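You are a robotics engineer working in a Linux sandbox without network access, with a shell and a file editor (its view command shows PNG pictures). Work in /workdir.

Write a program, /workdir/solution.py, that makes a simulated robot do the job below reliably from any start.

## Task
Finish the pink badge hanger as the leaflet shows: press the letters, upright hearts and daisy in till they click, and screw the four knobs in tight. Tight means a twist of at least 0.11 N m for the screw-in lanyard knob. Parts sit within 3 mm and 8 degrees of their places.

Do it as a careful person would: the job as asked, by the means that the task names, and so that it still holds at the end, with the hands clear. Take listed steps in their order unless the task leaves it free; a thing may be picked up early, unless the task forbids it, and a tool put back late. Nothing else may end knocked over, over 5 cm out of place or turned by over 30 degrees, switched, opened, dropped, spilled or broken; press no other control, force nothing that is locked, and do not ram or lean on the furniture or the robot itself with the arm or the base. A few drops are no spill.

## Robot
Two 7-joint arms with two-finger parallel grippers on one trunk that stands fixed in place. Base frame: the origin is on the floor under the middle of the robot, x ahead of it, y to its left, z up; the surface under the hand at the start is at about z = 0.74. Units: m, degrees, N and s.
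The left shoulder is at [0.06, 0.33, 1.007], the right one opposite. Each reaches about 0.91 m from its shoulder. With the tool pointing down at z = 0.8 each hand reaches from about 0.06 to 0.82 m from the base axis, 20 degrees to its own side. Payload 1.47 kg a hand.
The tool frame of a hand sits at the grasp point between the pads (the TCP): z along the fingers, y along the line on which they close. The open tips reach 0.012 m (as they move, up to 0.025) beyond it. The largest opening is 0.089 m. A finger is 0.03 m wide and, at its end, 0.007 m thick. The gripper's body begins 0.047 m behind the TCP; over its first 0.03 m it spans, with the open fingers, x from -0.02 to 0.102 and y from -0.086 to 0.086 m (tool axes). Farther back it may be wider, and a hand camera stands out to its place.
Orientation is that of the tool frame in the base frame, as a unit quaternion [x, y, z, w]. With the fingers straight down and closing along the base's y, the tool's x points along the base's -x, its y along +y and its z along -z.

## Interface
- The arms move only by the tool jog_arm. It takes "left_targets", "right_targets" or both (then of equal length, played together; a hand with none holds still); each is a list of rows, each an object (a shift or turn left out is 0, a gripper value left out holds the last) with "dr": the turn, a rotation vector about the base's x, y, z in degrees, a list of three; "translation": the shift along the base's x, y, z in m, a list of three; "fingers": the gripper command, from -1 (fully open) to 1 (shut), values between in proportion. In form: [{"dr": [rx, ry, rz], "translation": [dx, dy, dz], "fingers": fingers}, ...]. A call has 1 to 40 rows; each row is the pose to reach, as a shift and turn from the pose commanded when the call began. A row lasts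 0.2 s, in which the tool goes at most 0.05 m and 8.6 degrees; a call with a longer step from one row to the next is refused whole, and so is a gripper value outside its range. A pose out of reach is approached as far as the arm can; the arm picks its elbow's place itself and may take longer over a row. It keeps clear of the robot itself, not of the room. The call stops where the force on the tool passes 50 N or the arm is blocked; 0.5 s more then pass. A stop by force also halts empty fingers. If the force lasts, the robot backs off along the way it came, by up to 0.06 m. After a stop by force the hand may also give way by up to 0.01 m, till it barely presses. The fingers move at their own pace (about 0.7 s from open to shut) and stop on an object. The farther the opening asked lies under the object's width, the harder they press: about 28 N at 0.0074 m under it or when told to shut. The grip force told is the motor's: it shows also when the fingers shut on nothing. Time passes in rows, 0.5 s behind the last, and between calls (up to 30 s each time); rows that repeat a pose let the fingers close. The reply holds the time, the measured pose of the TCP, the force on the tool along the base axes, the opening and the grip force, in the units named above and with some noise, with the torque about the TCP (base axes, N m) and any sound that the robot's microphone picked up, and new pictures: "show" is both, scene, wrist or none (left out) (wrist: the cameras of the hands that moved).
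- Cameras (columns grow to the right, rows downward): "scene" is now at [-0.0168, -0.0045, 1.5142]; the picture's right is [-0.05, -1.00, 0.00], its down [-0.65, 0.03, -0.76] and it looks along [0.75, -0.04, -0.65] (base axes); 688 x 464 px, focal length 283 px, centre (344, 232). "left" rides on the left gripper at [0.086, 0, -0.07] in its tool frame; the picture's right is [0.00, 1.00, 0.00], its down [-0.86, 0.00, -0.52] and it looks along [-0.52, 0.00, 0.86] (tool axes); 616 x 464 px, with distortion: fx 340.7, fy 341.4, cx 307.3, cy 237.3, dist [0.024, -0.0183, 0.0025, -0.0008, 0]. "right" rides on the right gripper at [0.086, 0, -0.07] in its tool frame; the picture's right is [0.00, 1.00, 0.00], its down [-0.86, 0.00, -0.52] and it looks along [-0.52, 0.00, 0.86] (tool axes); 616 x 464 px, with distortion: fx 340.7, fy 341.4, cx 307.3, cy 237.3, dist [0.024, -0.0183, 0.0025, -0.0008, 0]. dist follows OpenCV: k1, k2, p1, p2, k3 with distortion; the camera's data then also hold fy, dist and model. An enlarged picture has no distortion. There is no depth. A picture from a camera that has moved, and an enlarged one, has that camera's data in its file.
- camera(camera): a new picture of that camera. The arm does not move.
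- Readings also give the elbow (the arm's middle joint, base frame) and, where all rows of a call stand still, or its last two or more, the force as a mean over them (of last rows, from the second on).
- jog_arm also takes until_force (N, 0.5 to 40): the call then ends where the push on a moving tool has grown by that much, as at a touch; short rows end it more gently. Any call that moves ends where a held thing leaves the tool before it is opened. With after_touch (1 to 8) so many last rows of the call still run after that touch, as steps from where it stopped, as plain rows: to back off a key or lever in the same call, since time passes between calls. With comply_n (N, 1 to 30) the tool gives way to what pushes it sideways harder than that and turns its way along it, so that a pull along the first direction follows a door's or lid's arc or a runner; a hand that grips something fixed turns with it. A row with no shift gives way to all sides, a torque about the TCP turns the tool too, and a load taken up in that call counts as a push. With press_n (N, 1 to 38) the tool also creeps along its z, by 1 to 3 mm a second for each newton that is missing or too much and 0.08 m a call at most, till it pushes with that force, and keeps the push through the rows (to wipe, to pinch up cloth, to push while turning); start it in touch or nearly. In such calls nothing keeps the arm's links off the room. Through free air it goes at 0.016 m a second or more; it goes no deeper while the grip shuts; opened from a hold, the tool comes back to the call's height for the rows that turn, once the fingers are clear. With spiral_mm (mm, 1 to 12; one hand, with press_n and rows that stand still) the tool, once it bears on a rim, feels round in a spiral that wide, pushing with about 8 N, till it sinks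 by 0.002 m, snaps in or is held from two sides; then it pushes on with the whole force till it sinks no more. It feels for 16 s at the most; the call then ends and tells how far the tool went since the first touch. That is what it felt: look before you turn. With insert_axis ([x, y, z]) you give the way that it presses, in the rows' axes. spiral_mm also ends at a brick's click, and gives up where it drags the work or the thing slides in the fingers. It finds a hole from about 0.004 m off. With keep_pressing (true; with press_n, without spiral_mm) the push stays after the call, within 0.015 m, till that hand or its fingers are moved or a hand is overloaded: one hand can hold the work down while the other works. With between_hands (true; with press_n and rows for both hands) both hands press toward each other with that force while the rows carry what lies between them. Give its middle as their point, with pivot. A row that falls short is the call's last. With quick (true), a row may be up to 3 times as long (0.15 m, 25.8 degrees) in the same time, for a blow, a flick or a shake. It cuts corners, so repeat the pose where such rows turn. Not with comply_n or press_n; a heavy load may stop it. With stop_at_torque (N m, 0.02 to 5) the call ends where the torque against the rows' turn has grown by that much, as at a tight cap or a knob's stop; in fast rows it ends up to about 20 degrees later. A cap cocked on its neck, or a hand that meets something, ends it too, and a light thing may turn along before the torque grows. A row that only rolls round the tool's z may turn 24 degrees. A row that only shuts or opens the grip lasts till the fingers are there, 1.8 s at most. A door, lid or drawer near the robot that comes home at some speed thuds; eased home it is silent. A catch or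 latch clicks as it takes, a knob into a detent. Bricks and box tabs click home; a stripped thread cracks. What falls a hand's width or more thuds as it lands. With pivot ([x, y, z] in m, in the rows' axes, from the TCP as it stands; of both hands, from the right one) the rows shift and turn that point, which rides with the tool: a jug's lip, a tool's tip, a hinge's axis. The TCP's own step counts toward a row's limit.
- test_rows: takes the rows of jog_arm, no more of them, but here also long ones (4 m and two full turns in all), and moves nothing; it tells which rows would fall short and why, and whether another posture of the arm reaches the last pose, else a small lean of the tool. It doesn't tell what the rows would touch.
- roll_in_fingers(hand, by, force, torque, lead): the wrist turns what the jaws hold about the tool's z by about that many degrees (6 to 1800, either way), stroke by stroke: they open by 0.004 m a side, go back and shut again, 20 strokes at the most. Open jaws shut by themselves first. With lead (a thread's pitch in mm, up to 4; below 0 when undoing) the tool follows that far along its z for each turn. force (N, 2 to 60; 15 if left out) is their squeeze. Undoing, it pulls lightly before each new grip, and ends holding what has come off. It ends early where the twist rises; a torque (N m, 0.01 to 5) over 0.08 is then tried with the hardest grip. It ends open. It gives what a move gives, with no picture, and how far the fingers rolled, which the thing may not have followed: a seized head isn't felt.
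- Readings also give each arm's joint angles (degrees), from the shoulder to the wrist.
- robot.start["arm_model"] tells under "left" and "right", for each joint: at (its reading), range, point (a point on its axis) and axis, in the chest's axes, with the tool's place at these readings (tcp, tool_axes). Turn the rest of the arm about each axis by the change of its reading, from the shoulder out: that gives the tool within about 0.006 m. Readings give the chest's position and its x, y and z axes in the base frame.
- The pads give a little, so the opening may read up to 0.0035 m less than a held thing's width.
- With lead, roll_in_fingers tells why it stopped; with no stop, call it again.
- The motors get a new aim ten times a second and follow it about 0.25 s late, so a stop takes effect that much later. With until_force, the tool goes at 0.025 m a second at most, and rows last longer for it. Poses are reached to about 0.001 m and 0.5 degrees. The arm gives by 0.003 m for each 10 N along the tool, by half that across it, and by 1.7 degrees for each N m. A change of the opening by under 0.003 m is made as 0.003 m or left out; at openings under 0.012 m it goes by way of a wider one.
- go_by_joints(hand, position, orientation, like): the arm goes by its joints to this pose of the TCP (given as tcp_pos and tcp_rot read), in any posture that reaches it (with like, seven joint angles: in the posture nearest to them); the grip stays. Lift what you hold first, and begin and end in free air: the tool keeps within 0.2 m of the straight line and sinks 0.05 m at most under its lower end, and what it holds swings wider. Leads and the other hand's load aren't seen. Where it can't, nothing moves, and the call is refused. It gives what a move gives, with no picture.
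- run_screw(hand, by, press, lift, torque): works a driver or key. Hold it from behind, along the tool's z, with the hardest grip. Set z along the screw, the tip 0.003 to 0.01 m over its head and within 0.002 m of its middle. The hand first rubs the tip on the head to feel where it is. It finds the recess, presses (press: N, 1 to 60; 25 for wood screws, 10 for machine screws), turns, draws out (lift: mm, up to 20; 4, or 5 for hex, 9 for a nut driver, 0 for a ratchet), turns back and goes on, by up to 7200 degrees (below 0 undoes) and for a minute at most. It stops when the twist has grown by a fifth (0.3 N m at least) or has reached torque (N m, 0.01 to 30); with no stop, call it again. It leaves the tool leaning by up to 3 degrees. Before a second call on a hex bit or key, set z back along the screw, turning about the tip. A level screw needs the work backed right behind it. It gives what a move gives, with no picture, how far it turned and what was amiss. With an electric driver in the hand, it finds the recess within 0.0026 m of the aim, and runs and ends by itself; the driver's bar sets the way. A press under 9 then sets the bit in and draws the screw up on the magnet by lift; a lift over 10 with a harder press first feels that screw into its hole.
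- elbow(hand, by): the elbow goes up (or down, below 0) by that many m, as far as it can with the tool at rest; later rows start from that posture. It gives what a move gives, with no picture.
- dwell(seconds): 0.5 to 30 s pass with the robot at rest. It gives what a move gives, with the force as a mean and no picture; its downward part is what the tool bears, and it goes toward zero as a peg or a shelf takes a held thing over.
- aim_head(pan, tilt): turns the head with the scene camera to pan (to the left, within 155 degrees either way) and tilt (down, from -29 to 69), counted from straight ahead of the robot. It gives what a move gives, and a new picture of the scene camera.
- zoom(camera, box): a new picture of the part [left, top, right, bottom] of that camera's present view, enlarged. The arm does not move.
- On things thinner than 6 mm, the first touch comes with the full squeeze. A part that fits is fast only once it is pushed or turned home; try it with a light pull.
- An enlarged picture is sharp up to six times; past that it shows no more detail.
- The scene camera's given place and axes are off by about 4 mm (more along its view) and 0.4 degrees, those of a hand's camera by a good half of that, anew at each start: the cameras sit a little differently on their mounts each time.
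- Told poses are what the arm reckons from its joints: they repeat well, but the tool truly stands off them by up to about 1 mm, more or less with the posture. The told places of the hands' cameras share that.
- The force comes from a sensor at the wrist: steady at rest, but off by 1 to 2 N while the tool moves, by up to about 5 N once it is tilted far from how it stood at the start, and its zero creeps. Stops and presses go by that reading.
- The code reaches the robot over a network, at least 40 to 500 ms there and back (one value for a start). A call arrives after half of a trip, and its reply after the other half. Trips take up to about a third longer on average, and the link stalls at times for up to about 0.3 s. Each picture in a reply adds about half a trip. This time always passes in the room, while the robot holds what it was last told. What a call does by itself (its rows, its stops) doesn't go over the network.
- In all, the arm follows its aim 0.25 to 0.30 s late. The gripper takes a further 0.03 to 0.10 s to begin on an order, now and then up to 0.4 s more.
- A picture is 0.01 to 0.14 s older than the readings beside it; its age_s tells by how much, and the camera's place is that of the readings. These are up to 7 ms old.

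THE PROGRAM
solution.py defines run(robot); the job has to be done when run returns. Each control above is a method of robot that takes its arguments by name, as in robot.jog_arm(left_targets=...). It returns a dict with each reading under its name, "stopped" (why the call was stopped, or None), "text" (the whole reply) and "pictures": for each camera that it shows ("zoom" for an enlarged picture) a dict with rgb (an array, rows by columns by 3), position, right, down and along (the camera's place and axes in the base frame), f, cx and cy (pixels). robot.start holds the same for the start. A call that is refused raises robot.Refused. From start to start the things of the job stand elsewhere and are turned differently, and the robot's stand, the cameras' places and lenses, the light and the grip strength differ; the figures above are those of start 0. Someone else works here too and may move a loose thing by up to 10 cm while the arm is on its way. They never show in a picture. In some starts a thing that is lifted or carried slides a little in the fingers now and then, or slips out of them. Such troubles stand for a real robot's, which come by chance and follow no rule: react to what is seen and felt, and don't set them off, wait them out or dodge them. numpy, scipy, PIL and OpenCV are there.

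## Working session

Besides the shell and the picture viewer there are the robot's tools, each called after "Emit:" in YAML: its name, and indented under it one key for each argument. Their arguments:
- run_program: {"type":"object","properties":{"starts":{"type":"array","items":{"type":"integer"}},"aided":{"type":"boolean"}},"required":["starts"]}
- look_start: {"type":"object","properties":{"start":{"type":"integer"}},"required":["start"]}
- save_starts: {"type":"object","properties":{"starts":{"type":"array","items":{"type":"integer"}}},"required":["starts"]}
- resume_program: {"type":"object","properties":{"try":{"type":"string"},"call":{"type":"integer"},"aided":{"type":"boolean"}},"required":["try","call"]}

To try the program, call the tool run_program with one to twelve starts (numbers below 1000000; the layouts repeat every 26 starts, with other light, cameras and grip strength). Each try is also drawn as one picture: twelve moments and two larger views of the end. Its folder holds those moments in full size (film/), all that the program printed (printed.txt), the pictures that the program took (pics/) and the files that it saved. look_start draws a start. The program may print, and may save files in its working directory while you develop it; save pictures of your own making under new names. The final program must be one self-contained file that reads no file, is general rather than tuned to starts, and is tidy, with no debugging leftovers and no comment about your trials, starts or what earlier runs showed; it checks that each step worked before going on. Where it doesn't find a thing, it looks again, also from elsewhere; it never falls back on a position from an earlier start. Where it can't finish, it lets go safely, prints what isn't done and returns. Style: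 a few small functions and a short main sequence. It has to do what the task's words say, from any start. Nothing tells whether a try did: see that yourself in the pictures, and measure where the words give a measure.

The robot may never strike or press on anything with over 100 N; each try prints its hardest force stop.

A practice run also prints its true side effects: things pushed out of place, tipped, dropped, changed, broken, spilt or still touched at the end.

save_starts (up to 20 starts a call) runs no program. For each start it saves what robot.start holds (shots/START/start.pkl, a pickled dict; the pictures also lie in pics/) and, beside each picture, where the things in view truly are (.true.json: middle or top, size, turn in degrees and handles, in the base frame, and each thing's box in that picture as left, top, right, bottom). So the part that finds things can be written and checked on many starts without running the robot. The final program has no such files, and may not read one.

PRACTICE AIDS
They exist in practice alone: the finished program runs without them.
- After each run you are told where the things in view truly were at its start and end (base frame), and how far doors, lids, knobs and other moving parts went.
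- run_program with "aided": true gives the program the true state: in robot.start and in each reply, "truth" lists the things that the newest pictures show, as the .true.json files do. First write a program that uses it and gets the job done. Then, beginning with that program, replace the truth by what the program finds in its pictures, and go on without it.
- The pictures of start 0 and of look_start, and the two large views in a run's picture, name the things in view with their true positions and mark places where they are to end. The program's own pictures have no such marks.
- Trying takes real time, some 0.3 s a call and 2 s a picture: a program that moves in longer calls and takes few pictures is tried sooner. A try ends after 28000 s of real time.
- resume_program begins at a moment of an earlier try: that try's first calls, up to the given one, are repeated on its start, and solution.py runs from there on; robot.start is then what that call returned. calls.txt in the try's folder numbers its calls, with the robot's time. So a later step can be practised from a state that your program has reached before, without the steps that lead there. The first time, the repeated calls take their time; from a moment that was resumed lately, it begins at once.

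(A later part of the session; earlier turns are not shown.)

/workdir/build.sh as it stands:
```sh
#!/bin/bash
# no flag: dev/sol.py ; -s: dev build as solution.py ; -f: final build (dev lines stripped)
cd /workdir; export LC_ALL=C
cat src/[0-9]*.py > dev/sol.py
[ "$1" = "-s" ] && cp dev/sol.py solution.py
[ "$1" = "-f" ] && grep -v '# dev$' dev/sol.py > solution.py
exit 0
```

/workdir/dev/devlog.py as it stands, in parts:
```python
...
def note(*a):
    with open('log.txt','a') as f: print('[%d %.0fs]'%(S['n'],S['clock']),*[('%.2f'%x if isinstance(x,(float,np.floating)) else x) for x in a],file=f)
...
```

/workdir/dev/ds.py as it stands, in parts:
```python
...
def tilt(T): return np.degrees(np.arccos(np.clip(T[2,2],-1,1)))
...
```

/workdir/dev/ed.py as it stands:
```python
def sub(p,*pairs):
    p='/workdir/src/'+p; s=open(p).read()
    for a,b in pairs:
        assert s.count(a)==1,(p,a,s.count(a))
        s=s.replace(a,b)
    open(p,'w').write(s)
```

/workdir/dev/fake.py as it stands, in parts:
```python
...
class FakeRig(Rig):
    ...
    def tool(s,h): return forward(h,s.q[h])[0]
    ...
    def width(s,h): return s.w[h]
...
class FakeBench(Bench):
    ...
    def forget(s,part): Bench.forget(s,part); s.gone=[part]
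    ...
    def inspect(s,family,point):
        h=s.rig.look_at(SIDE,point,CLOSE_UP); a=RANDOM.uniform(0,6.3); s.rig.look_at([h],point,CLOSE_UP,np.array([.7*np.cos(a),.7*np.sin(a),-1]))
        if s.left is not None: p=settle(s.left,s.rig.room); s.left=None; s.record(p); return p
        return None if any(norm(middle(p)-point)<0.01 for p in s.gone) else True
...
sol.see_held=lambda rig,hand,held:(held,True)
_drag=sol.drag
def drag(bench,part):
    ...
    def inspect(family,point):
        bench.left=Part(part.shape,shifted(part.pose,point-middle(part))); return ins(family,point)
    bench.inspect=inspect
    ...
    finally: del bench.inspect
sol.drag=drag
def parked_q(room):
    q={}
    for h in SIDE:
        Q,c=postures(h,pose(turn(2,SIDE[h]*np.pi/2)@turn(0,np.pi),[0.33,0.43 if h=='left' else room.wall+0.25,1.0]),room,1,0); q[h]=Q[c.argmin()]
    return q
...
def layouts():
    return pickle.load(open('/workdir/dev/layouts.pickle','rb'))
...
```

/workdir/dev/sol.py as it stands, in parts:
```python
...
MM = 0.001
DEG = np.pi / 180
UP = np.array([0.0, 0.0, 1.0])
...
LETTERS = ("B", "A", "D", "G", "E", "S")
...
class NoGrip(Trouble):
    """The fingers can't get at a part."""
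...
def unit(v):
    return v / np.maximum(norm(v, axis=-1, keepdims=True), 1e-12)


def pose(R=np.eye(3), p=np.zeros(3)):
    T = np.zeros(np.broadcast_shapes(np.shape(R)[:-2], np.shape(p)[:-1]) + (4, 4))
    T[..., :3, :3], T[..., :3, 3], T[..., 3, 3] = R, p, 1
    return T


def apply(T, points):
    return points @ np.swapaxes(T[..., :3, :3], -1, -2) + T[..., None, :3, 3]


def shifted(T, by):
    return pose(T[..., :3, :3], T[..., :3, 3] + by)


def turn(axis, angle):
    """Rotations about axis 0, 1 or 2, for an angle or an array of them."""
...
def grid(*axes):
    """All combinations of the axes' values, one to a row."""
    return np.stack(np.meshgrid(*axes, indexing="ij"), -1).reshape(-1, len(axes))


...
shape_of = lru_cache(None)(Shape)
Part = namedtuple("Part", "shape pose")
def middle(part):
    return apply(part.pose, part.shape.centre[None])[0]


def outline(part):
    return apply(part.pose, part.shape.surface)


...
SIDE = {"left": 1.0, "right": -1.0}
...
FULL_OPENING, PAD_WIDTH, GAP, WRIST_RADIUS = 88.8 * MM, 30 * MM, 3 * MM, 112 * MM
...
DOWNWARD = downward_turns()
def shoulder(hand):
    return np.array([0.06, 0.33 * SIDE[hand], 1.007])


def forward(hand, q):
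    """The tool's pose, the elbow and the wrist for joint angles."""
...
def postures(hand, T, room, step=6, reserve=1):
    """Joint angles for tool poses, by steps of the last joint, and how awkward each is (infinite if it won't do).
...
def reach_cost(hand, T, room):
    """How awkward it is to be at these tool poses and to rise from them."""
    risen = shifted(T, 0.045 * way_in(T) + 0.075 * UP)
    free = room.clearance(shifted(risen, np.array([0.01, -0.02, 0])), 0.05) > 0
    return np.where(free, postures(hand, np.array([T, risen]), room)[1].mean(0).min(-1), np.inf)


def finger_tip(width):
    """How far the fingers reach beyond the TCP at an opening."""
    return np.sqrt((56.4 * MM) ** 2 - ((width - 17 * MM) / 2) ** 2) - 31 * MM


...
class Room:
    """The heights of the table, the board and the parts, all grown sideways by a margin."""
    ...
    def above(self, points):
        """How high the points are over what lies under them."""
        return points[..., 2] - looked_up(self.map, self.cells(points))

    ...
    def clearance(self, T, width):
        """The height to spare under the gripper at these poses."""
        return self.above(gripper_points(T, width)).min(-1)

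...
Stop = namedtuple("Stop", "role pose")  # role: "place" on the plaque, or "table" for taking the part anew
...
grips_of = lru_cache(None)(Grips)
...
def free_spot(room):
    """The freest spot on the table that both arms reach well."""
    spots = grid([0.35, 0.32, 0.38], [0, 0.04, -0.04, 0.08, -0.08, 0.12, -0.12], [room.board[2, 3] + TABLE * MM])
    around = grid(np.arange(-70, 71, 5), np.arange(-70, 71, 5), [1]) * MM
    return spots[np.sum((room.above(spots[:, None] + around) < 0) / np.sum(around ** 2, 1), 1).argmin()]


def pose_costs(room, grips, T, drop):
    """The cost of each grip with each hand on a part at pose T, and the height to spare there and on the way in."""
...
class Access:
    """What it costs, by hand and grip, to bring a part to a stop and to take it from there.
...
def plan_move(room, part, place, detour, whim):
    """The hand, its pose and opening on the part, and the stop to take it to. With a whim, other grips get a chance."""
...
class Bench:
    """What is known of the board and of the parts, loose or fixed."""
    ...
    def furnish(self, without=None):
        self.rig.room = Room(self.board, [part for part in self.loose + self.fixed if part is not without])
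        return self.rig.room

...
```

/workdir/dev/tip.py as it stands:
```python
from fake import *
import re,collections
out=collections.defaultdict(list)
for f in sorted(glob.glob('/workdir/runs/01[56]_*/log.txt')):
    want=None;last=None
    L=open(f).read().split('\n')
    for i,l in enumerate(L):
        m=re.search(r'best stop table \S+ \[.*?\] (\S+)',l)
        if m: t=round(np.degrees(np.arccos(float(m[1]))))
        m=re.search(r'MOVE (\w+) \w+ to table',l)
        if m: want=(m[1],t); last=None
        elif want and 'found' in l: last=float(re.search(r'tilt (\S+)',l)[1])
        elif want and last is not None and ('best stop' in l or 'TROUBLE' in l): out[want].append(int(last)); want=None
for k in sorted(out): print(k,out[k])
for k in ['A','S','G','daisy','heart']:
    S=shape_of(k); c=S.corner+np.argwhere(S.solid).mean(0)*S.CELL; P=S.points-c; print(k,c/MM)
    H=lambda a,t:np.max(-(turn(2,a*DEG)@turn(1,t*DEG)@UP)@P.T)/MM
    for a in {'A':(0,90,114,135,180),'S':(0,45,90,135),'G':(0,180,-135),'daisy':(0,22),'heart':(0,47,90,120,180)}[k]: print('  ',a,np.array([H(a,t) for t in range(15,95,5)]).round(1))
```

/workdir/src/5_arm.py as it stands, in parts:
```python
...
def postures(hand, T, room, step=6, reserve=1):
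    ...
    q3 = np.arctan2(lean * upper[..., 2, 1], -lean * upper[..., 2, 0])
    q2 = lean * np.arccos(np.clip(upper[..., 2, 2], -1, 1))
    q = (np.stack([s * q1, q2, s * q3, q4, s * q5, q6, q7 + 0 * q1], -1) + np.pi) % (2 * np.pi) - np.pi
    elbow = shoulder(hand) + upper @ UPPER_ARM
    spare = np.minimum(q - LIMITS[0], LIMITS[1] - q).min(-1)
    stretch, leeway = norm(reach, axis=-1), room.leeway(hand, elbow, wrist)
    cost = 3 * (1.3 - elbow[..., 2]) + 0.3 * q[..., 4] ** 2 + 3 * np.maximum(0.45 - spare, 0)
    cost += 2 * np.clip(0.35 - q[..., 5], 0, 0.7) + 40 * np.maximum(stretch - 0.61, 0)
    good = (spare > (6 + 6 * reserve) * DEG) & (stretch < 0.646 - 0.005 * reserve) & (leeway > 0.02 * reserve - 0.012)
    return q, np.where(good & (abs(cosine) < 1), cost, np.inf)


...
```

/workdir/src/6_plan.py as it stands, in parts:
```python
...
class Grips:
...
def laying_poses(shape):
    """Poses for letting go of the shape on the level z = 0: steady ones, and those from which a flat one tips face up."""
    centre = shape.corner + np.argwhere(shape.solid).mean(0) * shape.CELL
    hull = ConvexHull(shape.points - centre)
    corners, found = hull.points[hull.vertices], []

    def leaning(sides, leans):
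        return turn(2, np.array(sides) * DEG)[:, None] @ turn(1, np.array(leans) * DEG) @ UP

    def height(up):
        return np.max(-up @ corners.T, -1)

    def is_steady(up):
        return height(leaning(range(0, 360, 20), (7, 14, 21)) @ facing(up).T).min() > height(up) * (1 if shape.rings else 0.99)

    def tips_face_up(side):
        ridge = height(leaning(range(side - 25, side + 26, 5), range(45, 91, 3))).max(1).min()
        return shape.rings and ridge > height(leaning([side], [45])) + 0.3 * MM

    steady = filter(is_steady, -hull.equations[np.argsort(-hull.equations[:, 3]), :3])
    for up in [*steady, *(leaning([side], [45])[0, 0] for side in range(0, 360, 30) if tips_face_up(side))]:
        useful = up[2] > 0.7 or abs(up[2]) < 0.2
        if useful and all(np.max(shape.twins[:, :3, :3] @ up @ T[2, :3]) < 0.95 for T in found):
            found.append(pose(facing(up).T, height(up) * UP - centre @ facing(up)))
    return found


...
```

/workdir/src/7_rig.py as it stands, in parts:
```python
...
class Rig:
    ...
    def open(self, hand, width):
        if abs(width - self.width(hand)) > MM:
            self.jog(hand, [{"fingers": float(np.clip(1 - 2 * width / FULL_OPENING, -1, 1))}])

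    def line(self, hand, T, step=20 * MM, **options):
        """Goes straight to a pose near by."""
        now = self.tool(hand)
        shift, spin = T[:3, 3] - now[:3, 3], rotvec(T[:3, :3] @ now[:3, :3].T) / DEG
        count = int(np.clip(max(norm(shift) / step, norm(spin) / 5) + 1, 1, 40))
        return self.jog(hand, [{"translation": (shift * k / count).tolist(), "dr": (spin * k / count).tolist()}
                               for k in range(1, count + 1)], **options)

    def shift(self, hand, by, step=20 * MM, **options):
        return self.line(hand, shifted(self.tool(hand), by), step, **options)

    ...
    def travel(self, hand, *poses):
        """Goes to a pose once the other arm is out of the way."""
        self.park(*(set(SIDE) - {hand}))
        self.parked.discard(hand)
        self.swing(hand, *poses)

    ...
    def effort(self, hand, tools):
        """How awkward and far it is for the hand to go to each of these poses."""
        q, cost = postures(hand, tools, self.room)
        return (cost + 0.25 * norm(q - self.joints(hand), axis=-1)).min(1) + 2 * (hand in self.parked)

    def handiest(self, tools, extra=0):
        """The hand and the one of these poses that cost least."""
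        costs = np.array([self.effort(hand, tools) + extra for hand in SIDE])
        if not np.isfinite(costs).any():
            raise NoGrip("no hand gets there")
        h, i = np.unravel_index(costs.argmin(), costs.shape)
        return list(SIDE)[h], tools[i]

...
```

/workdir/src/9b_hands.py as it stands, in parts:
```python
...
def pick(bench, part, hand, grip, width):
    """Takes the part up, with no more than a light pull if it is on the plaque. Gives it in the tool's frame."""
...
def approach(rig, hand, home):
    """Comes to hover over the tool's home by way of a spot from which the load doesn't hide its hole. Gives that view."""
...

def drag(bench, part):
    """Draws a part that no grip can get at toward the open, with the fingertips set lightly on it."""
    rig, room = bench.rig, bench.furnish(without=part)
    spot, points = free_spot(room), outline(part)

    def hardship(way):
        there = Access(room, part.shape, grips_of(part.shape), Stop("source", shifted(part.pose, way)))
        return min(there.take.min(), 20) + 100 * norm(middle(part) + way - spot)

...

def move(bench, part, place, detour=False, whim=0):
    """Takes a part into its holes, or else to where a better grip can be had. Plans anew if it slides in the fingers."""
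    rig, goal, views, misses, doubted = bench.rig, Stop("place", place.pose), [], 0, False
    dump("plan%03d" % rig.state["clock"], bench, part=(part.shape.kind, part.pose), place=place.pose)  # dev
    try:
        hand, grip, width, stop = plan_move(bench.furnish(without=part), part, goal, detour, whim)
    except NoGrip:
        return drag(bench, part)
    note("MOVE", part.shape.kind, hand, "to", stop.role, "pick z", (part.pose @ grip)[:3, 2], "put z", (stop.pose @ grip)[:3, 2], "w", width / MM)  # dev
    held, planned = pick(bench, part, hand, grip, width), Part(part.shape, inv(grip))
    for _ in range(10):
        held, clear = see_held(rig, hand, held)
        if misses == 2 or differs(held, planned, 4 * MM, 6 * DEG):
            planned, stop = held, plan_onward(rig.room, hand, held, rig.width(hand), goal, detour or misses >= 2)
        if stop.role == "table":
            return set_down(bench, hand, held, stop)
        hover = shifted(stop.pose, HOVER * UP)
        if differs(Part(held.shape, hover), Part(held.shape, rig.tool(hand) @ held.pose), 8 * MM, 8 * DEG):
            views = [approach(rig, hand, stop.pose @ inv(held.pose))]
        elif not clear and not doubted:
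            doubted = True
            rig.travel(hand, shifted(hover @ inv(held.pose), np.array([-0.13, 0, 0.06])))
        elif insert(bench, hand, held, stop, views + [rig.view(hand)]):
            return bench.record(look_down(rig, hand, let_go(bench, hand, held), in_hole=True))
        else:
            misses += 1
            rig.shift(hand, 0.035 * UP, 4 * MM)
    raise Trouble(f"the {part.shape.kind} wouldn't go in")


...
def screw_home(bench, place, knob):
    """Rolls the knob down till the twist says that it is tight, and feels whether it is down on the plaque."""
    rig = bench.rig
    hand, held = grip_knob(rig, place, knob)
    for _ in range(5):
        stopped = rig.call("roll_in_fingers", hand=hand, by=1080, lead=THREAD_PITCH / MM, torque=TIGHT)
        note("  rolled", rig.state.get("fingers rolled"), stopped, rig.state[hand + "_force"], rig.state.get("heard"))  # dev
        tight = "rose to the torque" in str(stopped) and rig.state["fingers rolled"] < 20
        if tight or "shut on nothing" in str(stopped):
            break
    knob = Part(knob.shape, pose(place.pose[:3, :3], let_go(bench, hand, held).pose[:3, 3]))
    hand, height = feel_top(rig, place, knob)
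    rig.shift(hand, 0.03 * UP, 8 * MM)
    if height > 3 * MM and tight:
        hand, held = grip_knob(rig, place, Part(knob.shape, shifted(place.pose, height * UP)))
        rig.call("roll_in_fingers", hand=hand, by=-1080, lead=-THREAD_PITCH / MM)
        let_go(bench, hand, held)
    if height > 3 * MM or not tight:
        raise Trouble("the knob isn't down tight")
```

```bash
cd /workdir/dev; sed -i "s/and 'found' in l:/and '  found' in l:/" tip.py; python tip.py
```

```text
('A', 14) [15]
('A', 45) [15, 89, 88, 90, 90, 90, 90, 90, 90, 89, 89, 90, 90, 89, 90, 89, 89, 90, 89, 90, 89, 89, 90, 63]
('A', 90) [30]
('B', 16) [16]
('E', 16) [17, 16]
('G', 23) [22, 23]
('S', 90) [89, 90]
('daisy', 33) [33]
('daisy', 90) [89]
('heart', 38) [39, 40, 37, 39, 39, 39, 39, 90, 40, 38]
('heart', 45) [90, 92, 90, 89, 89, 89, 89, 89, 90, 89, 89, 89, 89, 89, 90, 88, 88, 87, 89, 88, 89, 91, 90, 90, 88, 90, 88, 90, 87, 88, 90, 89, 90, 89, 90, 89, 89, 89, 90, 90, 90, 89, 90, 90, 89, 90, 90, 90, 90, 90, 90, 91, 90, 88, 88, 89, 90, 91, 90, 90, 90, 89, 88, 92, 91, 50, 90, 50, 52, 90, 90, 90, 90, 91, 90, 90, 50, 90, 50]
('heart', 90) [89, 89, 90, 92, 90, 89, 89, 88, 88, 89, 92, 88, 40, 88, 92, 89, 88, 89]
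('knob', 83) [83, 83, 82, 83, 83, 83, 179, 83, 83, 83, 98, 83, 83, 84, 83, 93, 83, 83, 84, 83, 83, 83, 83, 83, 83, 83]
A [4.044 0.077 6.092]
   0 [16.1 16.1 16.1 15.9 17.2 18.3 19.3 20.2 20.9 21.4 21.8 22.  22.1 22.  21.7 21.2]
   90 [17.9 18.6 19.2 19.6 19.8 20.5 21.8 22.8 23.7 24.4 24.9 25.3 25.4 25.4 25.1 24.8]
   114 [17.3 17.7 18.1 18.2 18.3 18.2 18.  17.6 17.1 16.8 16.9 17.  16.9 16.6 16.3 15.9]
   135 [16.3 16.5 16.6 16.8 18.2 19.5 20.6 21.6 22.4 23.  23.5 23.8 23.9 23.8 23.5 23.1]
   180 [14.  16.  18.3 20.4 22.3 24.1 25.6 27.  28.2 29.2 29.9 30.4 30.7 30.8 30.6 30.2]
S [0.078 0.038 6.084]
   0 [20.2 21.6 22.9 24.  24.8 25.6 26.1 26.4 26.5 26.4 26.2 26.3 26.5 26.4 26.2 25.8]
   45 [18.7 19.6 20.4 21.  21.5 21.8 21.9 22.2 23.  23.7 24.2 24.5 24.6 24.5 24.3 23.8]
   90 [15.  14.8 14.4 14.1 15.2 16.1 16.8 17.5 18.  18.4 18.6 18.7 18.7 18.5 18.2 17.7]
   135 [18.7 19.6 20.4 21.  21.4 21.7 22.8 24.  24.9 25.7 26.3 26.7 26.9 26.8 26.6 26.2]
G [-0.373  0.718  6.103]
   0 [20.1 21.5 22.7 23.7 24.6 25.3 25.8 26.  26.1 26.  25.8 25.9 26.  26.  25.7 25.3]
   180 [20.3 21.7 23.  24.1 25.  25.8 26.3 26.6 26.7 26.7 26.5 26.6 26.7 26.7 26.5 26.1]
   -135 [18.6 19.5 20.3 20.9 21.3 21.6 21.7 22.4 23.2 23.9 24.4 24.7 24.8 24.8 24.5 24.1]
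daisy [-0.063 -0.073  6.04 ]
   0 [15.  14.8 14.4 13.9 14.  14.8 15.5 16.  16.4 16.7 16.9 17.  16.9 16.7 16.3 15.8]
   22 [15.  14.8 14.4 13.9 13.6 14.3 14.9 15.4 15.8 16.1 16.2 16.2 16.1 15.9 15.5 15.1]
heart [2.199 0.085 5.953]
   0 [15.5 15.5 15.3 15.  14.6 14.4 15.1 15.6 16.  16.3 16.4 16.5 16.4 16.2 15.8 15.4]
   47 [15.3 15.2 15.  14.7 14.2 13.7 13.  12.3 12.4 12.5 12.5 12.4 12.2 11.9 11.5 11. ]
   90 [15.  14.7 14.4 13.9 13.4 14.1 14.7 15.2 15.6 15.8 16.  16.  15.9 15.7 15.3 14.9]
   120 [14.7 14.3 13.9 13.4 13.7 14.5 15.1 15.6 16.  16.3 16.5 16.5 16.4 16.2 15.9 15.5]
   180 [14.4 13.9 13.4 12.8 12.1 11.5 11.8 12.1 12.3 12.3 12.3 12.2 12.  11.7 11.3 10.8]
```

```bash
cd /workdir/dev; python - <<'E'
from ed import sub
sub('6_plan.py',
('''        ridge = height(leaning(range(side - 25, side + 26, 5), range(45, 91, 3))).max(1).min()
        return shape.rings and ridge > height(leaning([side], [45])) + 0.3 * MM
''','''        return np.diff(height(leaning(range(side - 30, side + 31, 5), (45, 55)))).min() > 0.3 * MM
'''),
('''    for up in [*steady, *(leaning([side], [45])[0, 0] for side in range(0, 360, 30) if tips_face_up(side))]:
''','''    sides = filter(tips_face_up, range(0, 360, 30)) if shape.family in ("letter", "daisy") else []
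    for up in [*steady, *(leaning([side], [45])[0, 0] for side in sides)]:
'''))
sub('9b_hands.py',('''if tight or "shut on nothing" in str(stopped):''','''if tight or "nothing" in str(stopped):'''))
E
cd ..; ./build.sh; cd dev; python - <<'E'
from fake import *
for k in list(LETTERS)+['heart','daisy','knob']:
    S=shape_of(k); print(k,[(int(round(np.degrees(np.arctan2(T[2,1],T[2,0])))),int(round(tilt(T)))) for T in laying_poses(S)])
E
(python fake.py 3 23 > /tmp/a.txt &) ; python fake.py 5 22; sleep 8; cat /tmp/a.txt; grep -E "A |best stop" /tmp/fake3.log | head; grep -E " A " /tmp/fake5.log /tmp/fake23.log| head -20
```

```text
B [(90, 17), (-90, 90), (96, 90), (0, 90), (-180, 90), (0, 45), (30, 45), (60, 45), (90, 45), (120, 45), (150, 45), (180, 45), (-150, 45), (-30, 45)]
A [(-180, 15), (-114, 90), (114, 90), (0, 90), (0, 45), (30, 45), (60, 45), (150, 45), (180, 45), (-150, 45), (-60, 45), (-30, 45)]
D [(90, 16), (-90, 90), (90, 90), (0, 45), (30, 45), (60, 45), (90, 45), (120, 45), (150, 45), (180, 45), (-150, 45), (-30, 45)]
G [(-90, 23), (90, 24), (0, 0), (103, 90), (-88, 90), (170, 90), (90, 45), (120, 45), (150, 45), (-90, 45)]
E [(90, 17), (-90, 90), (90, 90), (0, 90), (-180, 90), (0, 45), (30, 45), (60, 45), (90, 45), (120, 45), (150, 45), (180, 45), (-150, 45), (-120, 45), (-90, 45), (-60, 45), (-30, 45)]
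S [(-90, 29), (0, 0), (-87, 90), (172, 90), (120, 45)]
heart [(-180, 90), (-47, 90), (47, 90), (-180, 39)]
daisy [(67, 34), (68, 90)]
knob [(45, 83)]
5 parts 13 failed [] moves 17 calls 547 short 0 84s {}
22 parts 13 failed [] moves 16 calls 537 short 0 55s {}
3 parts 13 failed [] moves 17 calls 541 short 0 73s {}
23 parts 13 failed [] moves 14 calls 483 short 0 36s {}
  best stop place 5.52 [0.585 0.065 0.768] 1.00
  best stop table 18.77 [ 0.353 -0.004  0.76 ] 0.71
MOVE A right to table pick z [ 0.401 -0.007 -0.916] put z [-0.612  0.5   -0.612] w 22.00
PICK A [ 0.729 -0.51   0.754] 89
  best stop place 6.46 [0.577 0.001 0.768] 1.00
MOVE A left to place pick z [ 0.326  0.382 -0.865] put z [ 0.  0. -1.] w 51.40
PICK A [0.351 0.004 0.759] 30
  best stop place 5.19 [ 0.585 -0.036  0.768] 1.00
  best stop place 4.21 [ 0.585 -0.101  0.768] 1.00
  best stop place 7.91 [ 0.585 -0.14   0.768] 1.00
/tmp/fake5.log:MOVE A right to table pick z [-0.132 -0.679 -0.723] put z [-0.696  0.174 -0.696] w 22.00
/tmp/fake5.log:PICK A [ 0.423 -0.31   0.754] 89
/tmp/fake5.log:MOVE A left to place pick z [ 0.326  0.382 -0.865] put z [ 0.  0. -1.] w 51.40
/tmp/fake5.log:PICK A [ 0.351 -0.036  0.759] 30
/tmp/fake23.log:DRAG A right [0.   0.03 0.  ] z [ 0.259  0.    -0.966] of 7
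/tmp/fake23.log:MOVE A right to table pick z [ 0.178 -0.094 -0.98 ] put z [-0.492  0.726 -0.48 ] w 56.11
/tmp/fake23.log:PICK A [ 0.794 -0.486  0.799] 90
/tmp/fake23.log:MOVE A right to place pick z [-0.121 -0.238 -0.964] put z [ 0.  0. -1.] w 51.40
/tmp/fake23.log:PICK A [0.352 0.003 0.753] 15
```

```bash
cd /workdir/dev; cat why3.py; cat > why4.py <<'E'
from fake import *
L=layouts(); board,parts=L[23]; parts=[Part(shape_of(k),T) for k,T in parts]
rig=FakeRig(parked_q(Room(board,parts))); B=FakeBench(rig,board,parts)
part=[p for p in B.loose if p.shape.kind=='A'][0]; print(part.pose, middle(part))
print([(p.shape.kind,(middle(p)-middle(part)).round(3)) for p in B.loose if norm(middle(p)-middle(part))<0.15])
room=B.furnish(without=part); g=grips_of(part.shape)
cost,spare=pose_costs(room,g,part.pose,0.0008)
tools=part.pose@g.pose[:,0]
for i in np.flatnonzero(spare.max(1)>-0.003):
    print(i,'w %.0f'%(g.width[i,0]/MM),'z',tools[i,:3,2],'y',tools[i,:3,1],'spare %.1f'%(spare[i].max()/MM),'cost',cost[1,i].min(), postures('right',tools[i],room)[1].min())
E
python why4.py | head -50
```

```text
from fake import *
import fake
def swing(self,hand,T,*onward):
    try: return Rig.swing(self,hand,T,*onward)
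    except Trouble as e:
        if 'free way' in str(e):
            now=self.joints(hand); print([l for l in LOG if l.startswith('MOVE')][-1]); print('NOWAY',hand,'from',self.tool(hand)[:3,3].round(3),(now/DEG).round(),'to',T[:3,3].round(3),T[:3,2].round(2),T[:3,0].round(2),'load',len(self.load[hand]))
            for height in (0.015,0.04,0.07):
                lack=np.clip(height-self.headroom(hand,T),0,0.25); above=shifted(T,lack*UP)
                (q,*_),costs=postures(hand,np.array([above,T,*onward]),self.room,1,0)
                print('  h',height,'lack %.3f'%lack,'n',np.isfinite(costs).sum(1),'all',np.isfinite(costs.sum(0)).sum(),'headroom there %.3f'%self.headroom(hand,above))
                cost=costs.sum(0)+0.4*norm(q-now,axis=1)
                for goal in q[np.argsort(cost)[:np.isfinite(cost).sum():4][:15]][::5]:
                    tools,elbow,wrist=forward(hand,np.linspace(now,goal,40)[3:]); hr=self.headroom(hand,tools); lw=self.room.leeway(hand,elbow,wrist)
                    print('     ',(goal/DEG).round(),'headroom %.3f at %d'%(hr.min(),hr.argmin()),tools[hr.argmin(),:3,3].round(2),'leeway %.3f'%lw.min())
            raise SystemExit
        raise
FakeRig.swing=swing
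sol.MOST_TRIES=6
for s in map(int,sys.argv[1:]):
    board,parts=layouts()[s]
    import contextlib; fake.contextlib=type('c',(),{'redirect_stdout':lambda *a:contextlib.nullcontext()})
    try: play(board,[Part(shape_of(k),T) for k,T in parts])
    except SystemExit: pass
[[ 0.043 -0.012  0.999  0.788]
 [-0.915  0.402  0.045 -0.509]
 [-0.402 -0.916  0.007  0.757]
 [ 0.     0.     0.     1.   ]] [ 0.794 -0.516  0.754]
[('D', array([-0.082,  0.124,  0.007])), ('A', array([0., 0., 0.]))]
13 w 22 z [ 0.026 -0.443 -0.896] y [0.999 0.045 0.007] spare 15.8 cost inf inf
14 w 22 z [ 0.019 -0.28  -0.96 ] y [0.999 0.045 0.007] spare 16.3 cost inf inf
15 w 22 z [ 0.012 -0.11  -0.994] y [0.999 0.045 0.007] spare 16.3 cost inf inf
16 w 22 z [ 0.004  0.064 -0.998] y [0.999 0.045 0.007] spare 14.8 cost inf inf
17 w 22 z [-0.004  0.237 -0.972] y [0.999 0.045 0.007] spare 14.9 cost inf inf
18 w 22 z [-0.012  0.402 -0.916] y [0.999 0.045 0.007] spare 14.7 cost inf inf
19 w 22 z [-0.019  0.554 -0.832] y [0.999 0.045 0.007] spare 13.9 cost inf inf
20 w 22 z [-0.026  0.69  -0.723] y [0.999 0.045 0.007] spare 13.3 cost inf inf
21 w 22 z [-0.032  0.805 -0.592] y [0.999 0.045 0.007] spare 13.5 cost inf inf
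22 w 22 z [-0.037  0.896 -0.443] y [0.999 0.045 0.007] spare 12.1 cost inf inf
36 w 22 z [-0.012  0.402 -0.916] y [-0.999 -0.045 -0.007] spare 14.7 cost inf inf
37 w 22 z [-0.004  0.237 -0.972] y [-0.999 -0.045 -0.007] spare 14.9 cost inf inf
38 w 22 z [ 0.004  0.064 -0.998] y [-0.999 -0.045 -0.007] spare 14.8 cost inf inf
39 w 22 z [ 0.012 -0.11  -0.994] y [-0.999 -0.045 -0.007] spare 16.3 cost inf inf
40 w 22 z [ 0.019 -0.28  -0.96 ] y [-0.999 -0.045 -0.007] spare 16.3 cost inf inf
41 w 22 z [ 0.026 -0.443 -0.896] y [-0.999 -0.045 -0.007] spare 6.3 cost inf inf
70 w 22 z [-0.026  0.69  -0.723] y [-0.999 -0.045 -0.007] spare 12.9 cost inf inf
71 w 22 z [-0.019  0.554 -0.832] y [-0.999 -0.045 -0.007] spare 13.9 cost inf inf
188 w 56 z [ 0.185 -0.1   -0.978] y [-0.044  0.993 -0.11 ] spare -2.8 cost inf 2.2067888170941634
189 w 56 z [ 0.012 -0.11  -0.994] y [-0.044  0.993 -0.11 ] spare -1.6 cost inf inf
222 w 56 z [ 0.505  0.04  -0.862] y [-0.045  0.999  0.021] spare -1.8 cost inf 0.574043983916558
223 w 56 z [ 0.347  0.035 -0.937] y [-0.045  0.999  0.021] spare -1.3 cost inf 0.6324060110425274
224 w 56 z [ 0.179  0.028 -0.983] y [-0.045  0.999  0.021] spare -0.6 cost inf inf
225 w 56 z [ 0.006  0.021 -1.   ] y [-0.045  0.999  0.021] spare 0.2 cost inf inf
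226 w 56 z [-0.168  0.013 -0.986] y [-0.045  0.999  0.021] spare -0.5 cost inf inf
227 w 56 z [-0.336  0.004 -0.942] y [-0.045  0.999  0.021] spare -1.2 cost inf inf
228 w 56 z [-0.494 -0.004 -0.869] y [-0.045  0.999  0.021] spare -1.7 cost inf inf
638 w 56 z [ 0.012 -0.11  -0.994] y [ 0.044 -0.993  0.11 ] spare -1.6 cost inf inf
639 w 56 z [ 0.185 -0.1   -0.978] y [ 0.044 -0.993  0.11 ] spare -2.8 cost inf 0.9132012099385741
671 w 56 z [-0.494 -0.004 -0.869] y [ 0.045 -0.999 -0.021] spare -1.7 cost inf inf
672 w 56 z [-0.336  0.004 -0.942] y [ 0.045 -0.999 -0.021] spare -1.2 cost inf inf
673 w 56 z [-0.168  0.013 -0.986] y [ 0.045 -0.999 -0.021] spare -0.5 cost inf inf
674 w 56 z [ 0.006  0.021 -1.   ] y [ 0.045 -0.999 -0.021] spare 0.2 cost inf inf
675 w 56 z [ 0.179  0.028 -0.983] y [ 0.045 -0.999 -0.021] spare -0.6 cost inf 1.3339706131652678
676 w 56 z [ 0.347  0.035 -0.937] y [ 0.045 -0.999 -0.021] spare -1.3 cost inf 0.5248455318290511
677 w 56 z [ 0.505  0.04  -0.862] y [ 0.045 -0.999 -0.021] spare -1.8 cost inf 0.6555705849081087
678 w 56 z [ 0.647  0.045 -0.762] y [ 0.045 -0.999 -0.021] spare -2.2 cost inf 1.2294790825423638
679 w 56 z [ 0.769  0.048 -0.637] y [ 0.045 -0.999 -0.021] spare -2.5 cost inf 1.749038224249432
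```

```bash
cd /workdir/dev; python - <<'E'
from ed import sub
s=open('/workdir/src/9b_hands.py').read()
a=s.index('def drag('); b=s.index('def move(')
s=s[:a]+'''def plan_push(bench, part):
    """The hand, its pose behind the part, and the way to push the part so that it is easier to take."""
    room, crowded, points = bench.furnish(without=part), bench.furnish(), outline(part)
    tips = apply(pose(DOWNWARD), grid([-PAD_WIDTH / 2, PAD_WIDTH / 2], [-7 * MM, 7 * MM], [finger_tip(0)]))
    centred, spot = middle(part) - np.c_[tips.mean(1)[:, :2], tips[..., 2].min(1) + 2 * MM], free_spot(room)

    def hardship(way):
        there = Access(room, part.shape, grips_of(part.shape), Stop("source", shifted(part.pose, way)))
        return min(there.take.min(), 20) + 100 * norm(middle(part) + way - spot)

    ways = [way for way in turn(2, np.arange(12) * np.pi / 6) @ [0.04, 0, 0]
            if room.above(points + np.linspace(way / 5, way, 5)[:, None]).min() > -2 * MM]
    for way in sorted(ways, key=hardship):
        tools = pose(DOWNWARD, centred - np.linspace(way / 4, 2 * way, 15)[:, None])
        tools = tools[np.argmax(crowded.clearance(tools, 0.0) > 0, 0), np.arange(len(DOWNWARD))]
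        free = np.minimum(crowded.clearance(tools, 0.0), room.clearance(shifted(tools, np.linspace(0 * way, way, 6)[:, None]), 0.0))
        cost = 20 * (1 + DOWNWARD[:, 2, 2]) + 4 * abs(DOWNWARD[:, :, 0] @ unit(way)) + np.where(free.min(0) > 0, 0, np.inf)
        with suppress(NoGrip):
            return *bench.rig.handiest(tools, cost, rising=True), way
    raise NoGrip(f"the fingers can't get at the {part.shape.kind}")


def push(bench, part):
    """Pushes a part that no grip can get at toward the open, with the shut fingertips."""
    rig, (hand, tool, way) = bench.rig, plan_push(bench, part)
    note("DRAG", part.shape.kind, hand, way, "z", tool[:3, 2], "behind", (tool[:3, 3] - middle(part)) / MM)  # dev
    rig.travel(hand, shifted(tool, 0.05 * UP), tool, shifted(tool, way))
    rig.open(hand, 0)
    rig.line(hand, tool, 3 * MM, until_force=3)
    rig.shift(hand, way, 3 * MM, until_force=6)
    note("  dragged", (rig.tool(hand) - tool)[:3, 3] / MM, rig.state[hand + "_force"], rig.state["stopped"])  # dev
    rig.shift(hand, 0.03 * UP - way / 10, 8 * MM)
    bench.forget(part)
    bench.inspect(part.shape.family, middle(part) + way)


'''+s[b:]
s=s.replace("return drag(bench, part)","return push(bench, part)")
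open('/workdir/src/9b_hands.py','w').write(s)
sub('9b_hands.py',('''bench.rig.handiest(tools, cost, rising=True), way''','''bench.rig.handiest(tools, cost), way'''))
sub('7_rig.py',('''    def handiest(self, tools, extra=0):
        """The hand and the one of these poses that cost least."""
        costs = np.array([self.effort(hand, tools) + extra for hand in SIDE])
''','''    def handiest(self, tools, extra=0):
        """The hand and the one of these poses that cost least to go to and to rise from."""
        costs = np.array([self.effort(hand, tools) + reach_cost(hand, tools, self.room) / 2 + extra for hand in SIDE])
'''))
s=open('fake.py').read()
s=s.replace("_drag=sol.drag","_drag=sol.push").replace("sol.drag=drag","sol.push=drag").replace("""        bench.left=Part(part.shape,shifted(part.pose,point-middle(part))); return""","""        bench.furnish(); bench.left=Part(part.shape,shifted(part.pose,point-middle(part))); return""")
open('fake.py','w').write(s)
E
cd ..; ./build.sh; cd dev; (python stress.py 0 45 > /tmp/a.txt &) ; python fake.py 23;  grep -E " A " /tmp/fake23.log| head; timeout 450 python stress.py 45 85 > /tmp/b.txt; sleep 20; cat /tmp/a.txt /tmp/b.txt | grep -v "drags 0 short 0 [0-9]*s $"; cat /tmp/a.txt /tmp/b.txt | wc -l
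```

```text
23 parts 13 failed ['A'] moves 12 calls 514 short 0 25s {}
DRAG A right [0.   0.04 0.  ] z [ 0.259 -0.    -0.966] behind [ -6.407 -35.     25.795]
DRAG A right [0.04 0.   0.  ] z [ 0.259 -0.    -0.966] behind [-41.407   0.     23.724]
DRAG A right [-0.04  0.    0.  ] z [ 0.497  0.133 -0.857] behind [27.684 -3.3   27.232]
DRAG A right [0.04 0.   0.  ] z [ 0.259  0.    -0.966] behind [-41.407   0.     23.724]
DRAG A right [-0.04  0.    0.  ] z [ 0.497  0.133 -0.857] behind [27.684 -3.3   27.232]
DRAG A right [0.04 0.   0.  ] z [ 0.259 -0.    -0.966] behind [-41.407   0.     23.724]
25 OK knob x 0.449 y-c -0.549 z 0.751 c -0.193 tilt 83 moves 2 drags 1 short 0 14s 
67 OK heart x 0.413 y-c 0.104 z 0.747 c -0.142 tilt 180 moves 4 drags 0 short 2 66s {"the arm didn't get there: fell short": 2}
85
```

```bash
cd /workdir
cd dev; python - <<'E'
from ed import sub
sub('9b_hands.py',
('''    try:
        hand, grip, width, stop = plan_move(bench.furnish(without=part), part, goal, detour, whim)
    except NoGrip:
        return push(bench, part)
''','''    for assumed in (part, leaned(part, -12 * DEG)):
        with suppress(NoGrip):
            hand, grip, width, stop = plan_move(bench.furnish(without=part), assumed, goal, detour, whim)
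            break
    else:
        return push(bench, part)
    note("LEANED") if assumed is not part else None  # dev
'''),
('''    held, planned = pick(bench, part, hand, grip, width), Part(part.shape, inv(grip))
''','''    held, planned = pick(bench, part, hand, inv(part.pose) @ assumed.pose @ grip, width), Part(part.shape, inv(grip))
'''),
('''def move(bench, part,''','''def leaned(part, angle):
    """The part as if it leaned toward the robot: taken so, it is in reach farther off, and the pads set it straight."""
    R = turn(1, angle)
    return Part(part.shape, pose(R, middle(part) - R @ middle(part)) @ part.pose)


def move(bench, part,'''))
E
cd ..; ./build.sh; cd dev; python fake.py 23;  grep -E " A |LEAN|best stop" /tmp/fake23.log| head -8; grep -B3 -A3 SHORT /tmp/stress67.log | head -30
```

```text
23 parts 13 failed ['A'] moves 18 calls 524 short 0 102s {'the right arm has no free way': 4}
  best stop place 5.50 [ 0.585 -0.085  0.768] 1.00
  best stop place inf [ 0.577 -0.149  0.768] 1.00
  best stop table 21.35 [ 0.353 -0.004  0.76 ] 0.71
LEANED
MOVE A right to table pick z [-0.004  0.237 -0.972] put z [-0.542  0.643 -0.542] w 22.00
PICK A [ 0.794 -0.516  0.754] 89
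  best stop place inf [ 0.577 -0.149  0.768] 1.00
  best stop table 23.53 [ 0.353 -0.004  0.76 ] 0.71
  best stop table 35.99 [0.346 0.004 0.749] 0.00
MOVE heart right to table pick z [ 0.551  0.669 -0.5  ] put z [ 0.452 -0.218 -0.865] w 26.02
PICK heart [ 0.413 -0.038  0.746] 180
SHORT 0.01 [ -26.659    5.189   60.668  154.461  159.718   36.777 -175.   ]
TROUBLE the arm didn't get there: fell short
  best stop table 37.27 [0.346 0.004 0.749] 0.00
MOVE heart right to table pick z [ 0.551  0.669 -0.5  ] put z [ 0.452 -0.218 -0.865] w 26.02
PICK heart [ 0.413 -0.038  0.746] 180
SHORT 0.01 [ -26.659    5.189   60.668  154.461  159.718   36.777 -175.   ]
TROUBLE the arm didn't get there: fell short
  best stop table 36.31 [ 0.344 -0.002  0.749] 0.00
MOVE heart left to table pick z [ 0.487  0.591 -0.643] put z [ 0.54   0.35  -0.765] w 26.02
```

```bash
cd /workdir/dev; sed -n 2,22p /tmp/fake23.log | cut -c1-160; python why3.py 23 | head -30
```

```text
MOVE B left to place pick z [ 0.013 -0.011 -1.   ] put z [ 0.  0. -1.] w 51.60
PICK B [0.612 0.063 0.766] 0
  shut 0.00 0.00 off [ 0.002 -0.008  0.   ]
  seat? [-0.  0. -0.] lean 0.00 twist 0.00
  best stop place inf [ 0.577 -0.149  0.768] 1.00
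  best stop table 21.35 [ 0.353 -0.004  0.76 ] 0.71
LEANED
MOVE A right to table pick z [-0.004  0.237 -0.972] put z [-0.542  0.643 -0.542] w 22.00
PICK A [ 0.794 -0.516  0.754] 89
TROUBLE the right arm has no free way
  best stop place inf [ 0.577 -0.149  0.768] 1.00
  best stop table 23.53 [ 0.353 -0.004  0.76 ] 0.71
LEANED
MOVE A right to table pick z [-0.004  0.237 -0.972] put z [-0.542  0.643 -0.542] w 22.00
PICK A [ 0.794 -0.516  0.754] 89
TROUBLE the right arm has no free way
  best stop place inf [ 0.577 -0.149  0.768] 1.00
  best stop table 21.37 [ 0.353 -0.004  0.76 ] 0.71
LEANED
MOVE A right to table pick z [-0.004  0.237 -0.972] put z [-0.542  0.643 -0.542] w 22.00
PICK A [ 0.794 -0.516  0.754] 89
MOVE A right to table pick z [-0.004  0.237 -0.972] put z [-0.542  0.643 -0.542] w 22.00
NOWAY right from [ 0.33  -0.585  1.011] [-22. -22. -19. 130.  -7.  71.  53.] to [ 0.773 -0.524  0.833] [ 0.2   0.24 -0.95] [-0.09  0.97  0.22] load 0
  h 0.015 lack 0.040 n [59 50  0] all 0 headroom there 0.015
  h 0.04 lack 0.065 n [20 50  0] all 0 headroom there 0.040
  h 0.07 lack 0.095 n [ 0 50  0] all 0 headroom there 0.070
```

```bash
cd /workdir/dev; cat > why5.py <<'E'
from fake import *
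L=layouts(); board,parts=L[23]; parts=[Part(shape_of(k),T) for k,T in parts]
rig=FakeRig(parked_q(Room(board,parts))); B=FakeBench(rig,board,parts)
part=[p for p in B.loose if p.shape.kind=='A'][0]
room=B.furnish(without=part); g=grips_of(part.shape)
def least_stretch(T):
    q,c=postures('right',T,room,1,0); w=forward('right',q)[2]; s=norm(w-shoulder('right'),axis=-1); return np.where(np.isfinite(c),s,np.inf).min(-1)
for lean in (12,20):
    a=leaned(part,-lean*DEG); cost,spare=pose_costs(room,g,a.pose,0.0008); print('lean',lean)
    for i in np.flatnonzero(np.isfinite(cost[1]).any(1)):
        ok=np.isfinite(cost[1,i]+g.cost[i]); s=least_stretch(a.pose@g.pose[i][ok])
        print(i,'w %.0f'%(g.width[i,0]/MM),'z',(a.pose@g.pose[i,0])[:3,2],'cost %.1f'%(cost[1,i]+g.cost[i]).min(),'stretch',np.percentile(s.clip(0,1),[0,50,100]),ok.sum())
E
python why5.py
```

```text
lean 12
13 w 22 z [ 0.212 -0.443 -0.871] cost 3.7 stretch [0.601 0.602 0.604] 12
14 w 22 z [ 0.218 -0.28  -0.935] cost 3.3 stretch [0.603 0.605 0.608] 44
15 w 22 z [ 0.218 -0.11  -0.97 ] cost 3.4 stretch [0.61  0.613 0.617] 49
16 w 22 z [ 0.211  0.064 -0.975] cost 3.8 stretch [0.622 0.625 0.63 ] 44
17 w 22 z [ 0.198  0.237 -0.951] cost 4.9 stretch [0.638 0.642 1.   ] 40
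37 w 22 z [ 0.198  0.237 -0.951] cost 4.9 stretch [0.638 0.642 1.   ] 40
38 w 22 z [ 0.211  0.064 -0.975] cost 3.8 stretch [0.622 0.625 0.63 ] 44
39 w 22 z [ 0.218 -0.11  -0.97 ] cost 3.4 stretch [0.61  0.613 0.617] 49
40 w 22 z [ 0.218 -0.28  -0.935] cost 3.3 stretch [0.603 0.605 0.608] 44
41 w 22 z [ 0.212 -0.443 -0.871] cost 3.7 stretch [0.601 0.602 0.604] 12
lean 20
12 w 22 z [ 0.305 -0.591 -0.746] cost 5.6 stretch [0.576 0.577 0.577] 10
13 w 22 z [ 0.331 -0.443 -0.833] cost 5.1 stretch [0.572 0.573 0.574] 14
14 w 22 z [ 0.346 -0.28  -0.895] cost 4.8 stretch [0.573 0.574 0.576] 20
15 w 22 z [ 0.351 -0.11  -0.93 ] cost 4.8 stretch [0.578 0.581 0.584] 32
16 w 22 z [ 0.345  0.064 -0.936] cost 4.8 stretch [0.589 0.593 0.597] 27
17 w 22 z [ 0.329  0.237 -0.914] cost 5.3 stretch [0.606 0.609 0.616] 18
18 w 22 z [ 0.302  0.402 -0.865] cost 6.5 stretch [0.627 0.629 0.637] 11
36 w 22 z [ 0.302  0.402 -0.865] cost 6.5 stretch [0.627 0.629 0.637] 11
37 w 22 z [ 0.329  0.237 -0.914] cost 5.3 stretch [0.606 0.609 0.616] 18
38 w 22 z [ 0.345  0.064 -0.936] cost 4.8 stretch [0.589 0.593 0.597] 27
39 w 22 z [ 0.351 -0.11  -0.93 ] cost 4.8 stretch [0.578 0.581 0.584] 32
40 w 22 z [ 0.346 -0.28  -0.895] cost 4.8 stretch [0.573 0.574 0.576] 20
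41 w 22 z [ 0.331 -0.443 -0.833] cost 5.1 stretch [0.572 0.573 0.574] 14
42 w 22 z [ 0.305 -0.591 -0.746] cost 5.6 stretch [0.576 0.577 0.577] 10
224 w 56 z [ 0.505  0.028 -0.863] cost 9.1 stretch [0.577 0.577 0.577] 1
225 w 56 z [ 0.347  0.021 -0.937] cost 7.9 stretch [0.61 0.61 0.61] 1
674 w 56 z [ 0.347  0.021 -0.937] cost 7.8 stretch [0.61 0.61 0.61] 1
675 w 56 z [ 0.505  0.028 -0.863] cost 9.0 stretch [0.577 0.577 0.577] 1
```

```bash
cd /workdir/dev; python - <<'E'
from ed import sub
sub('5_arm.py',('0.646 - 0.005 * reserve','0.646 - 0.009 * reserve'))
E
cd ..; ./build.sh; cd dev; cat > all.sh <<'E'
#!/bin/bash
cd /workdir/dev; (python fake.py 22 0 2 4 6 8 10 12 14 16 18 20 24 > /tmp/a.txt 2>&1 &) ; python fake.py 23 1 3 5 7 9 11 13 15 17 19 21 25 > /tmp/b.txt 2>&1; while pgrep -f "python fake.py" >/dev/null; do sleep 2; done; cat /tmp/a.txt /tmp/b.txt | sort -n; grep -c -E "LEANED|DRAG" /tmp/fake*.log | grep -v ":0"
E
./all.sh
```

```text
Still running in the background as job /tmp/bash_jobs.1000/8b316984cb01 (pid 7524).
```

```bash
cat /tmp/bash_jobs.1000/8b316984cb01/stdout /tmp/bash_jobs.1000/8b316984cb01/stderr
```

```text
0 parts 13 failed [] moves 14 calls 458 short 0 21s {}
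1 parts 13 failed [] moves 16 calls 523 short 0 75s {}
2 parts 13 failed [] moves 17 calls 540 short 0 62s {}
3 parts 13 failed [] moves 17 calls 547 short 0 56s {}
4 parts 13 failed [] moves 17 calls 528 short 0 76s {}
5 parts 13 failed [] moves 17 calls 551 short 0 65s {}
6 parts 13 failed [] moves 15 calls 489 short 0 33s {}
7 parts 13 failed [] moves 13 calls 441 short 0 15s {}
8 parts 13 failed [] moves 13 calls 446 short 0 15s {}
9 parts 12 failed [] moves 14 calls 464 short 0 45s {}
10 parts 13 failed [] moves 18 calls 567 short 0 82s {}
11 parts 13 failed [] moves 16 calls 518 short 0 73s {}
12 parts 13 failed [] moves 14 calls 451 short 0 20s {}
13 parts 13 failed [] moves 15 calls 473 short 0 61s {}
14 parts 13 failed [] moves 16 calls 529 short 0 60s {}
15 parts 12 failed [] moves 15 calls 482 short 0 56s {}
16 parts 13 failed [] moves 14 calls 461 short 0 20s {}
17 parts 13 failed [] moves 16 calls 513 short 0 53s {}
18 parts 13 failed [] moves 15 calls 503 short 0 48s {}
19 parts 13 failed [] moves 16 calls 527 short 0 38s {}
20 parts 13 failed [] moves 17 calls 533 short 0 43s {}
21 parts 13 failed [] moves 15 calls 491 short 0 56s {}
22 parts 13 failed [] moves 16 calls 537 short 0 51s {}
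23 parts 13 failed [] moves 15 calls 498 short 0 53s {}
24 parts 12 failed [] moves 16 calls 489 short 0 51s {}
25 parts 13 failed [] moves 16 calls 516 short 0 38s {}
/tmp/fake22.log:1
/tmp/fake23.log:1
```

```bash
cd /workdir; ./build.sh -s; cp -r src dev/src_bak5; python -c "import solution"
```

```text
(no output)
```

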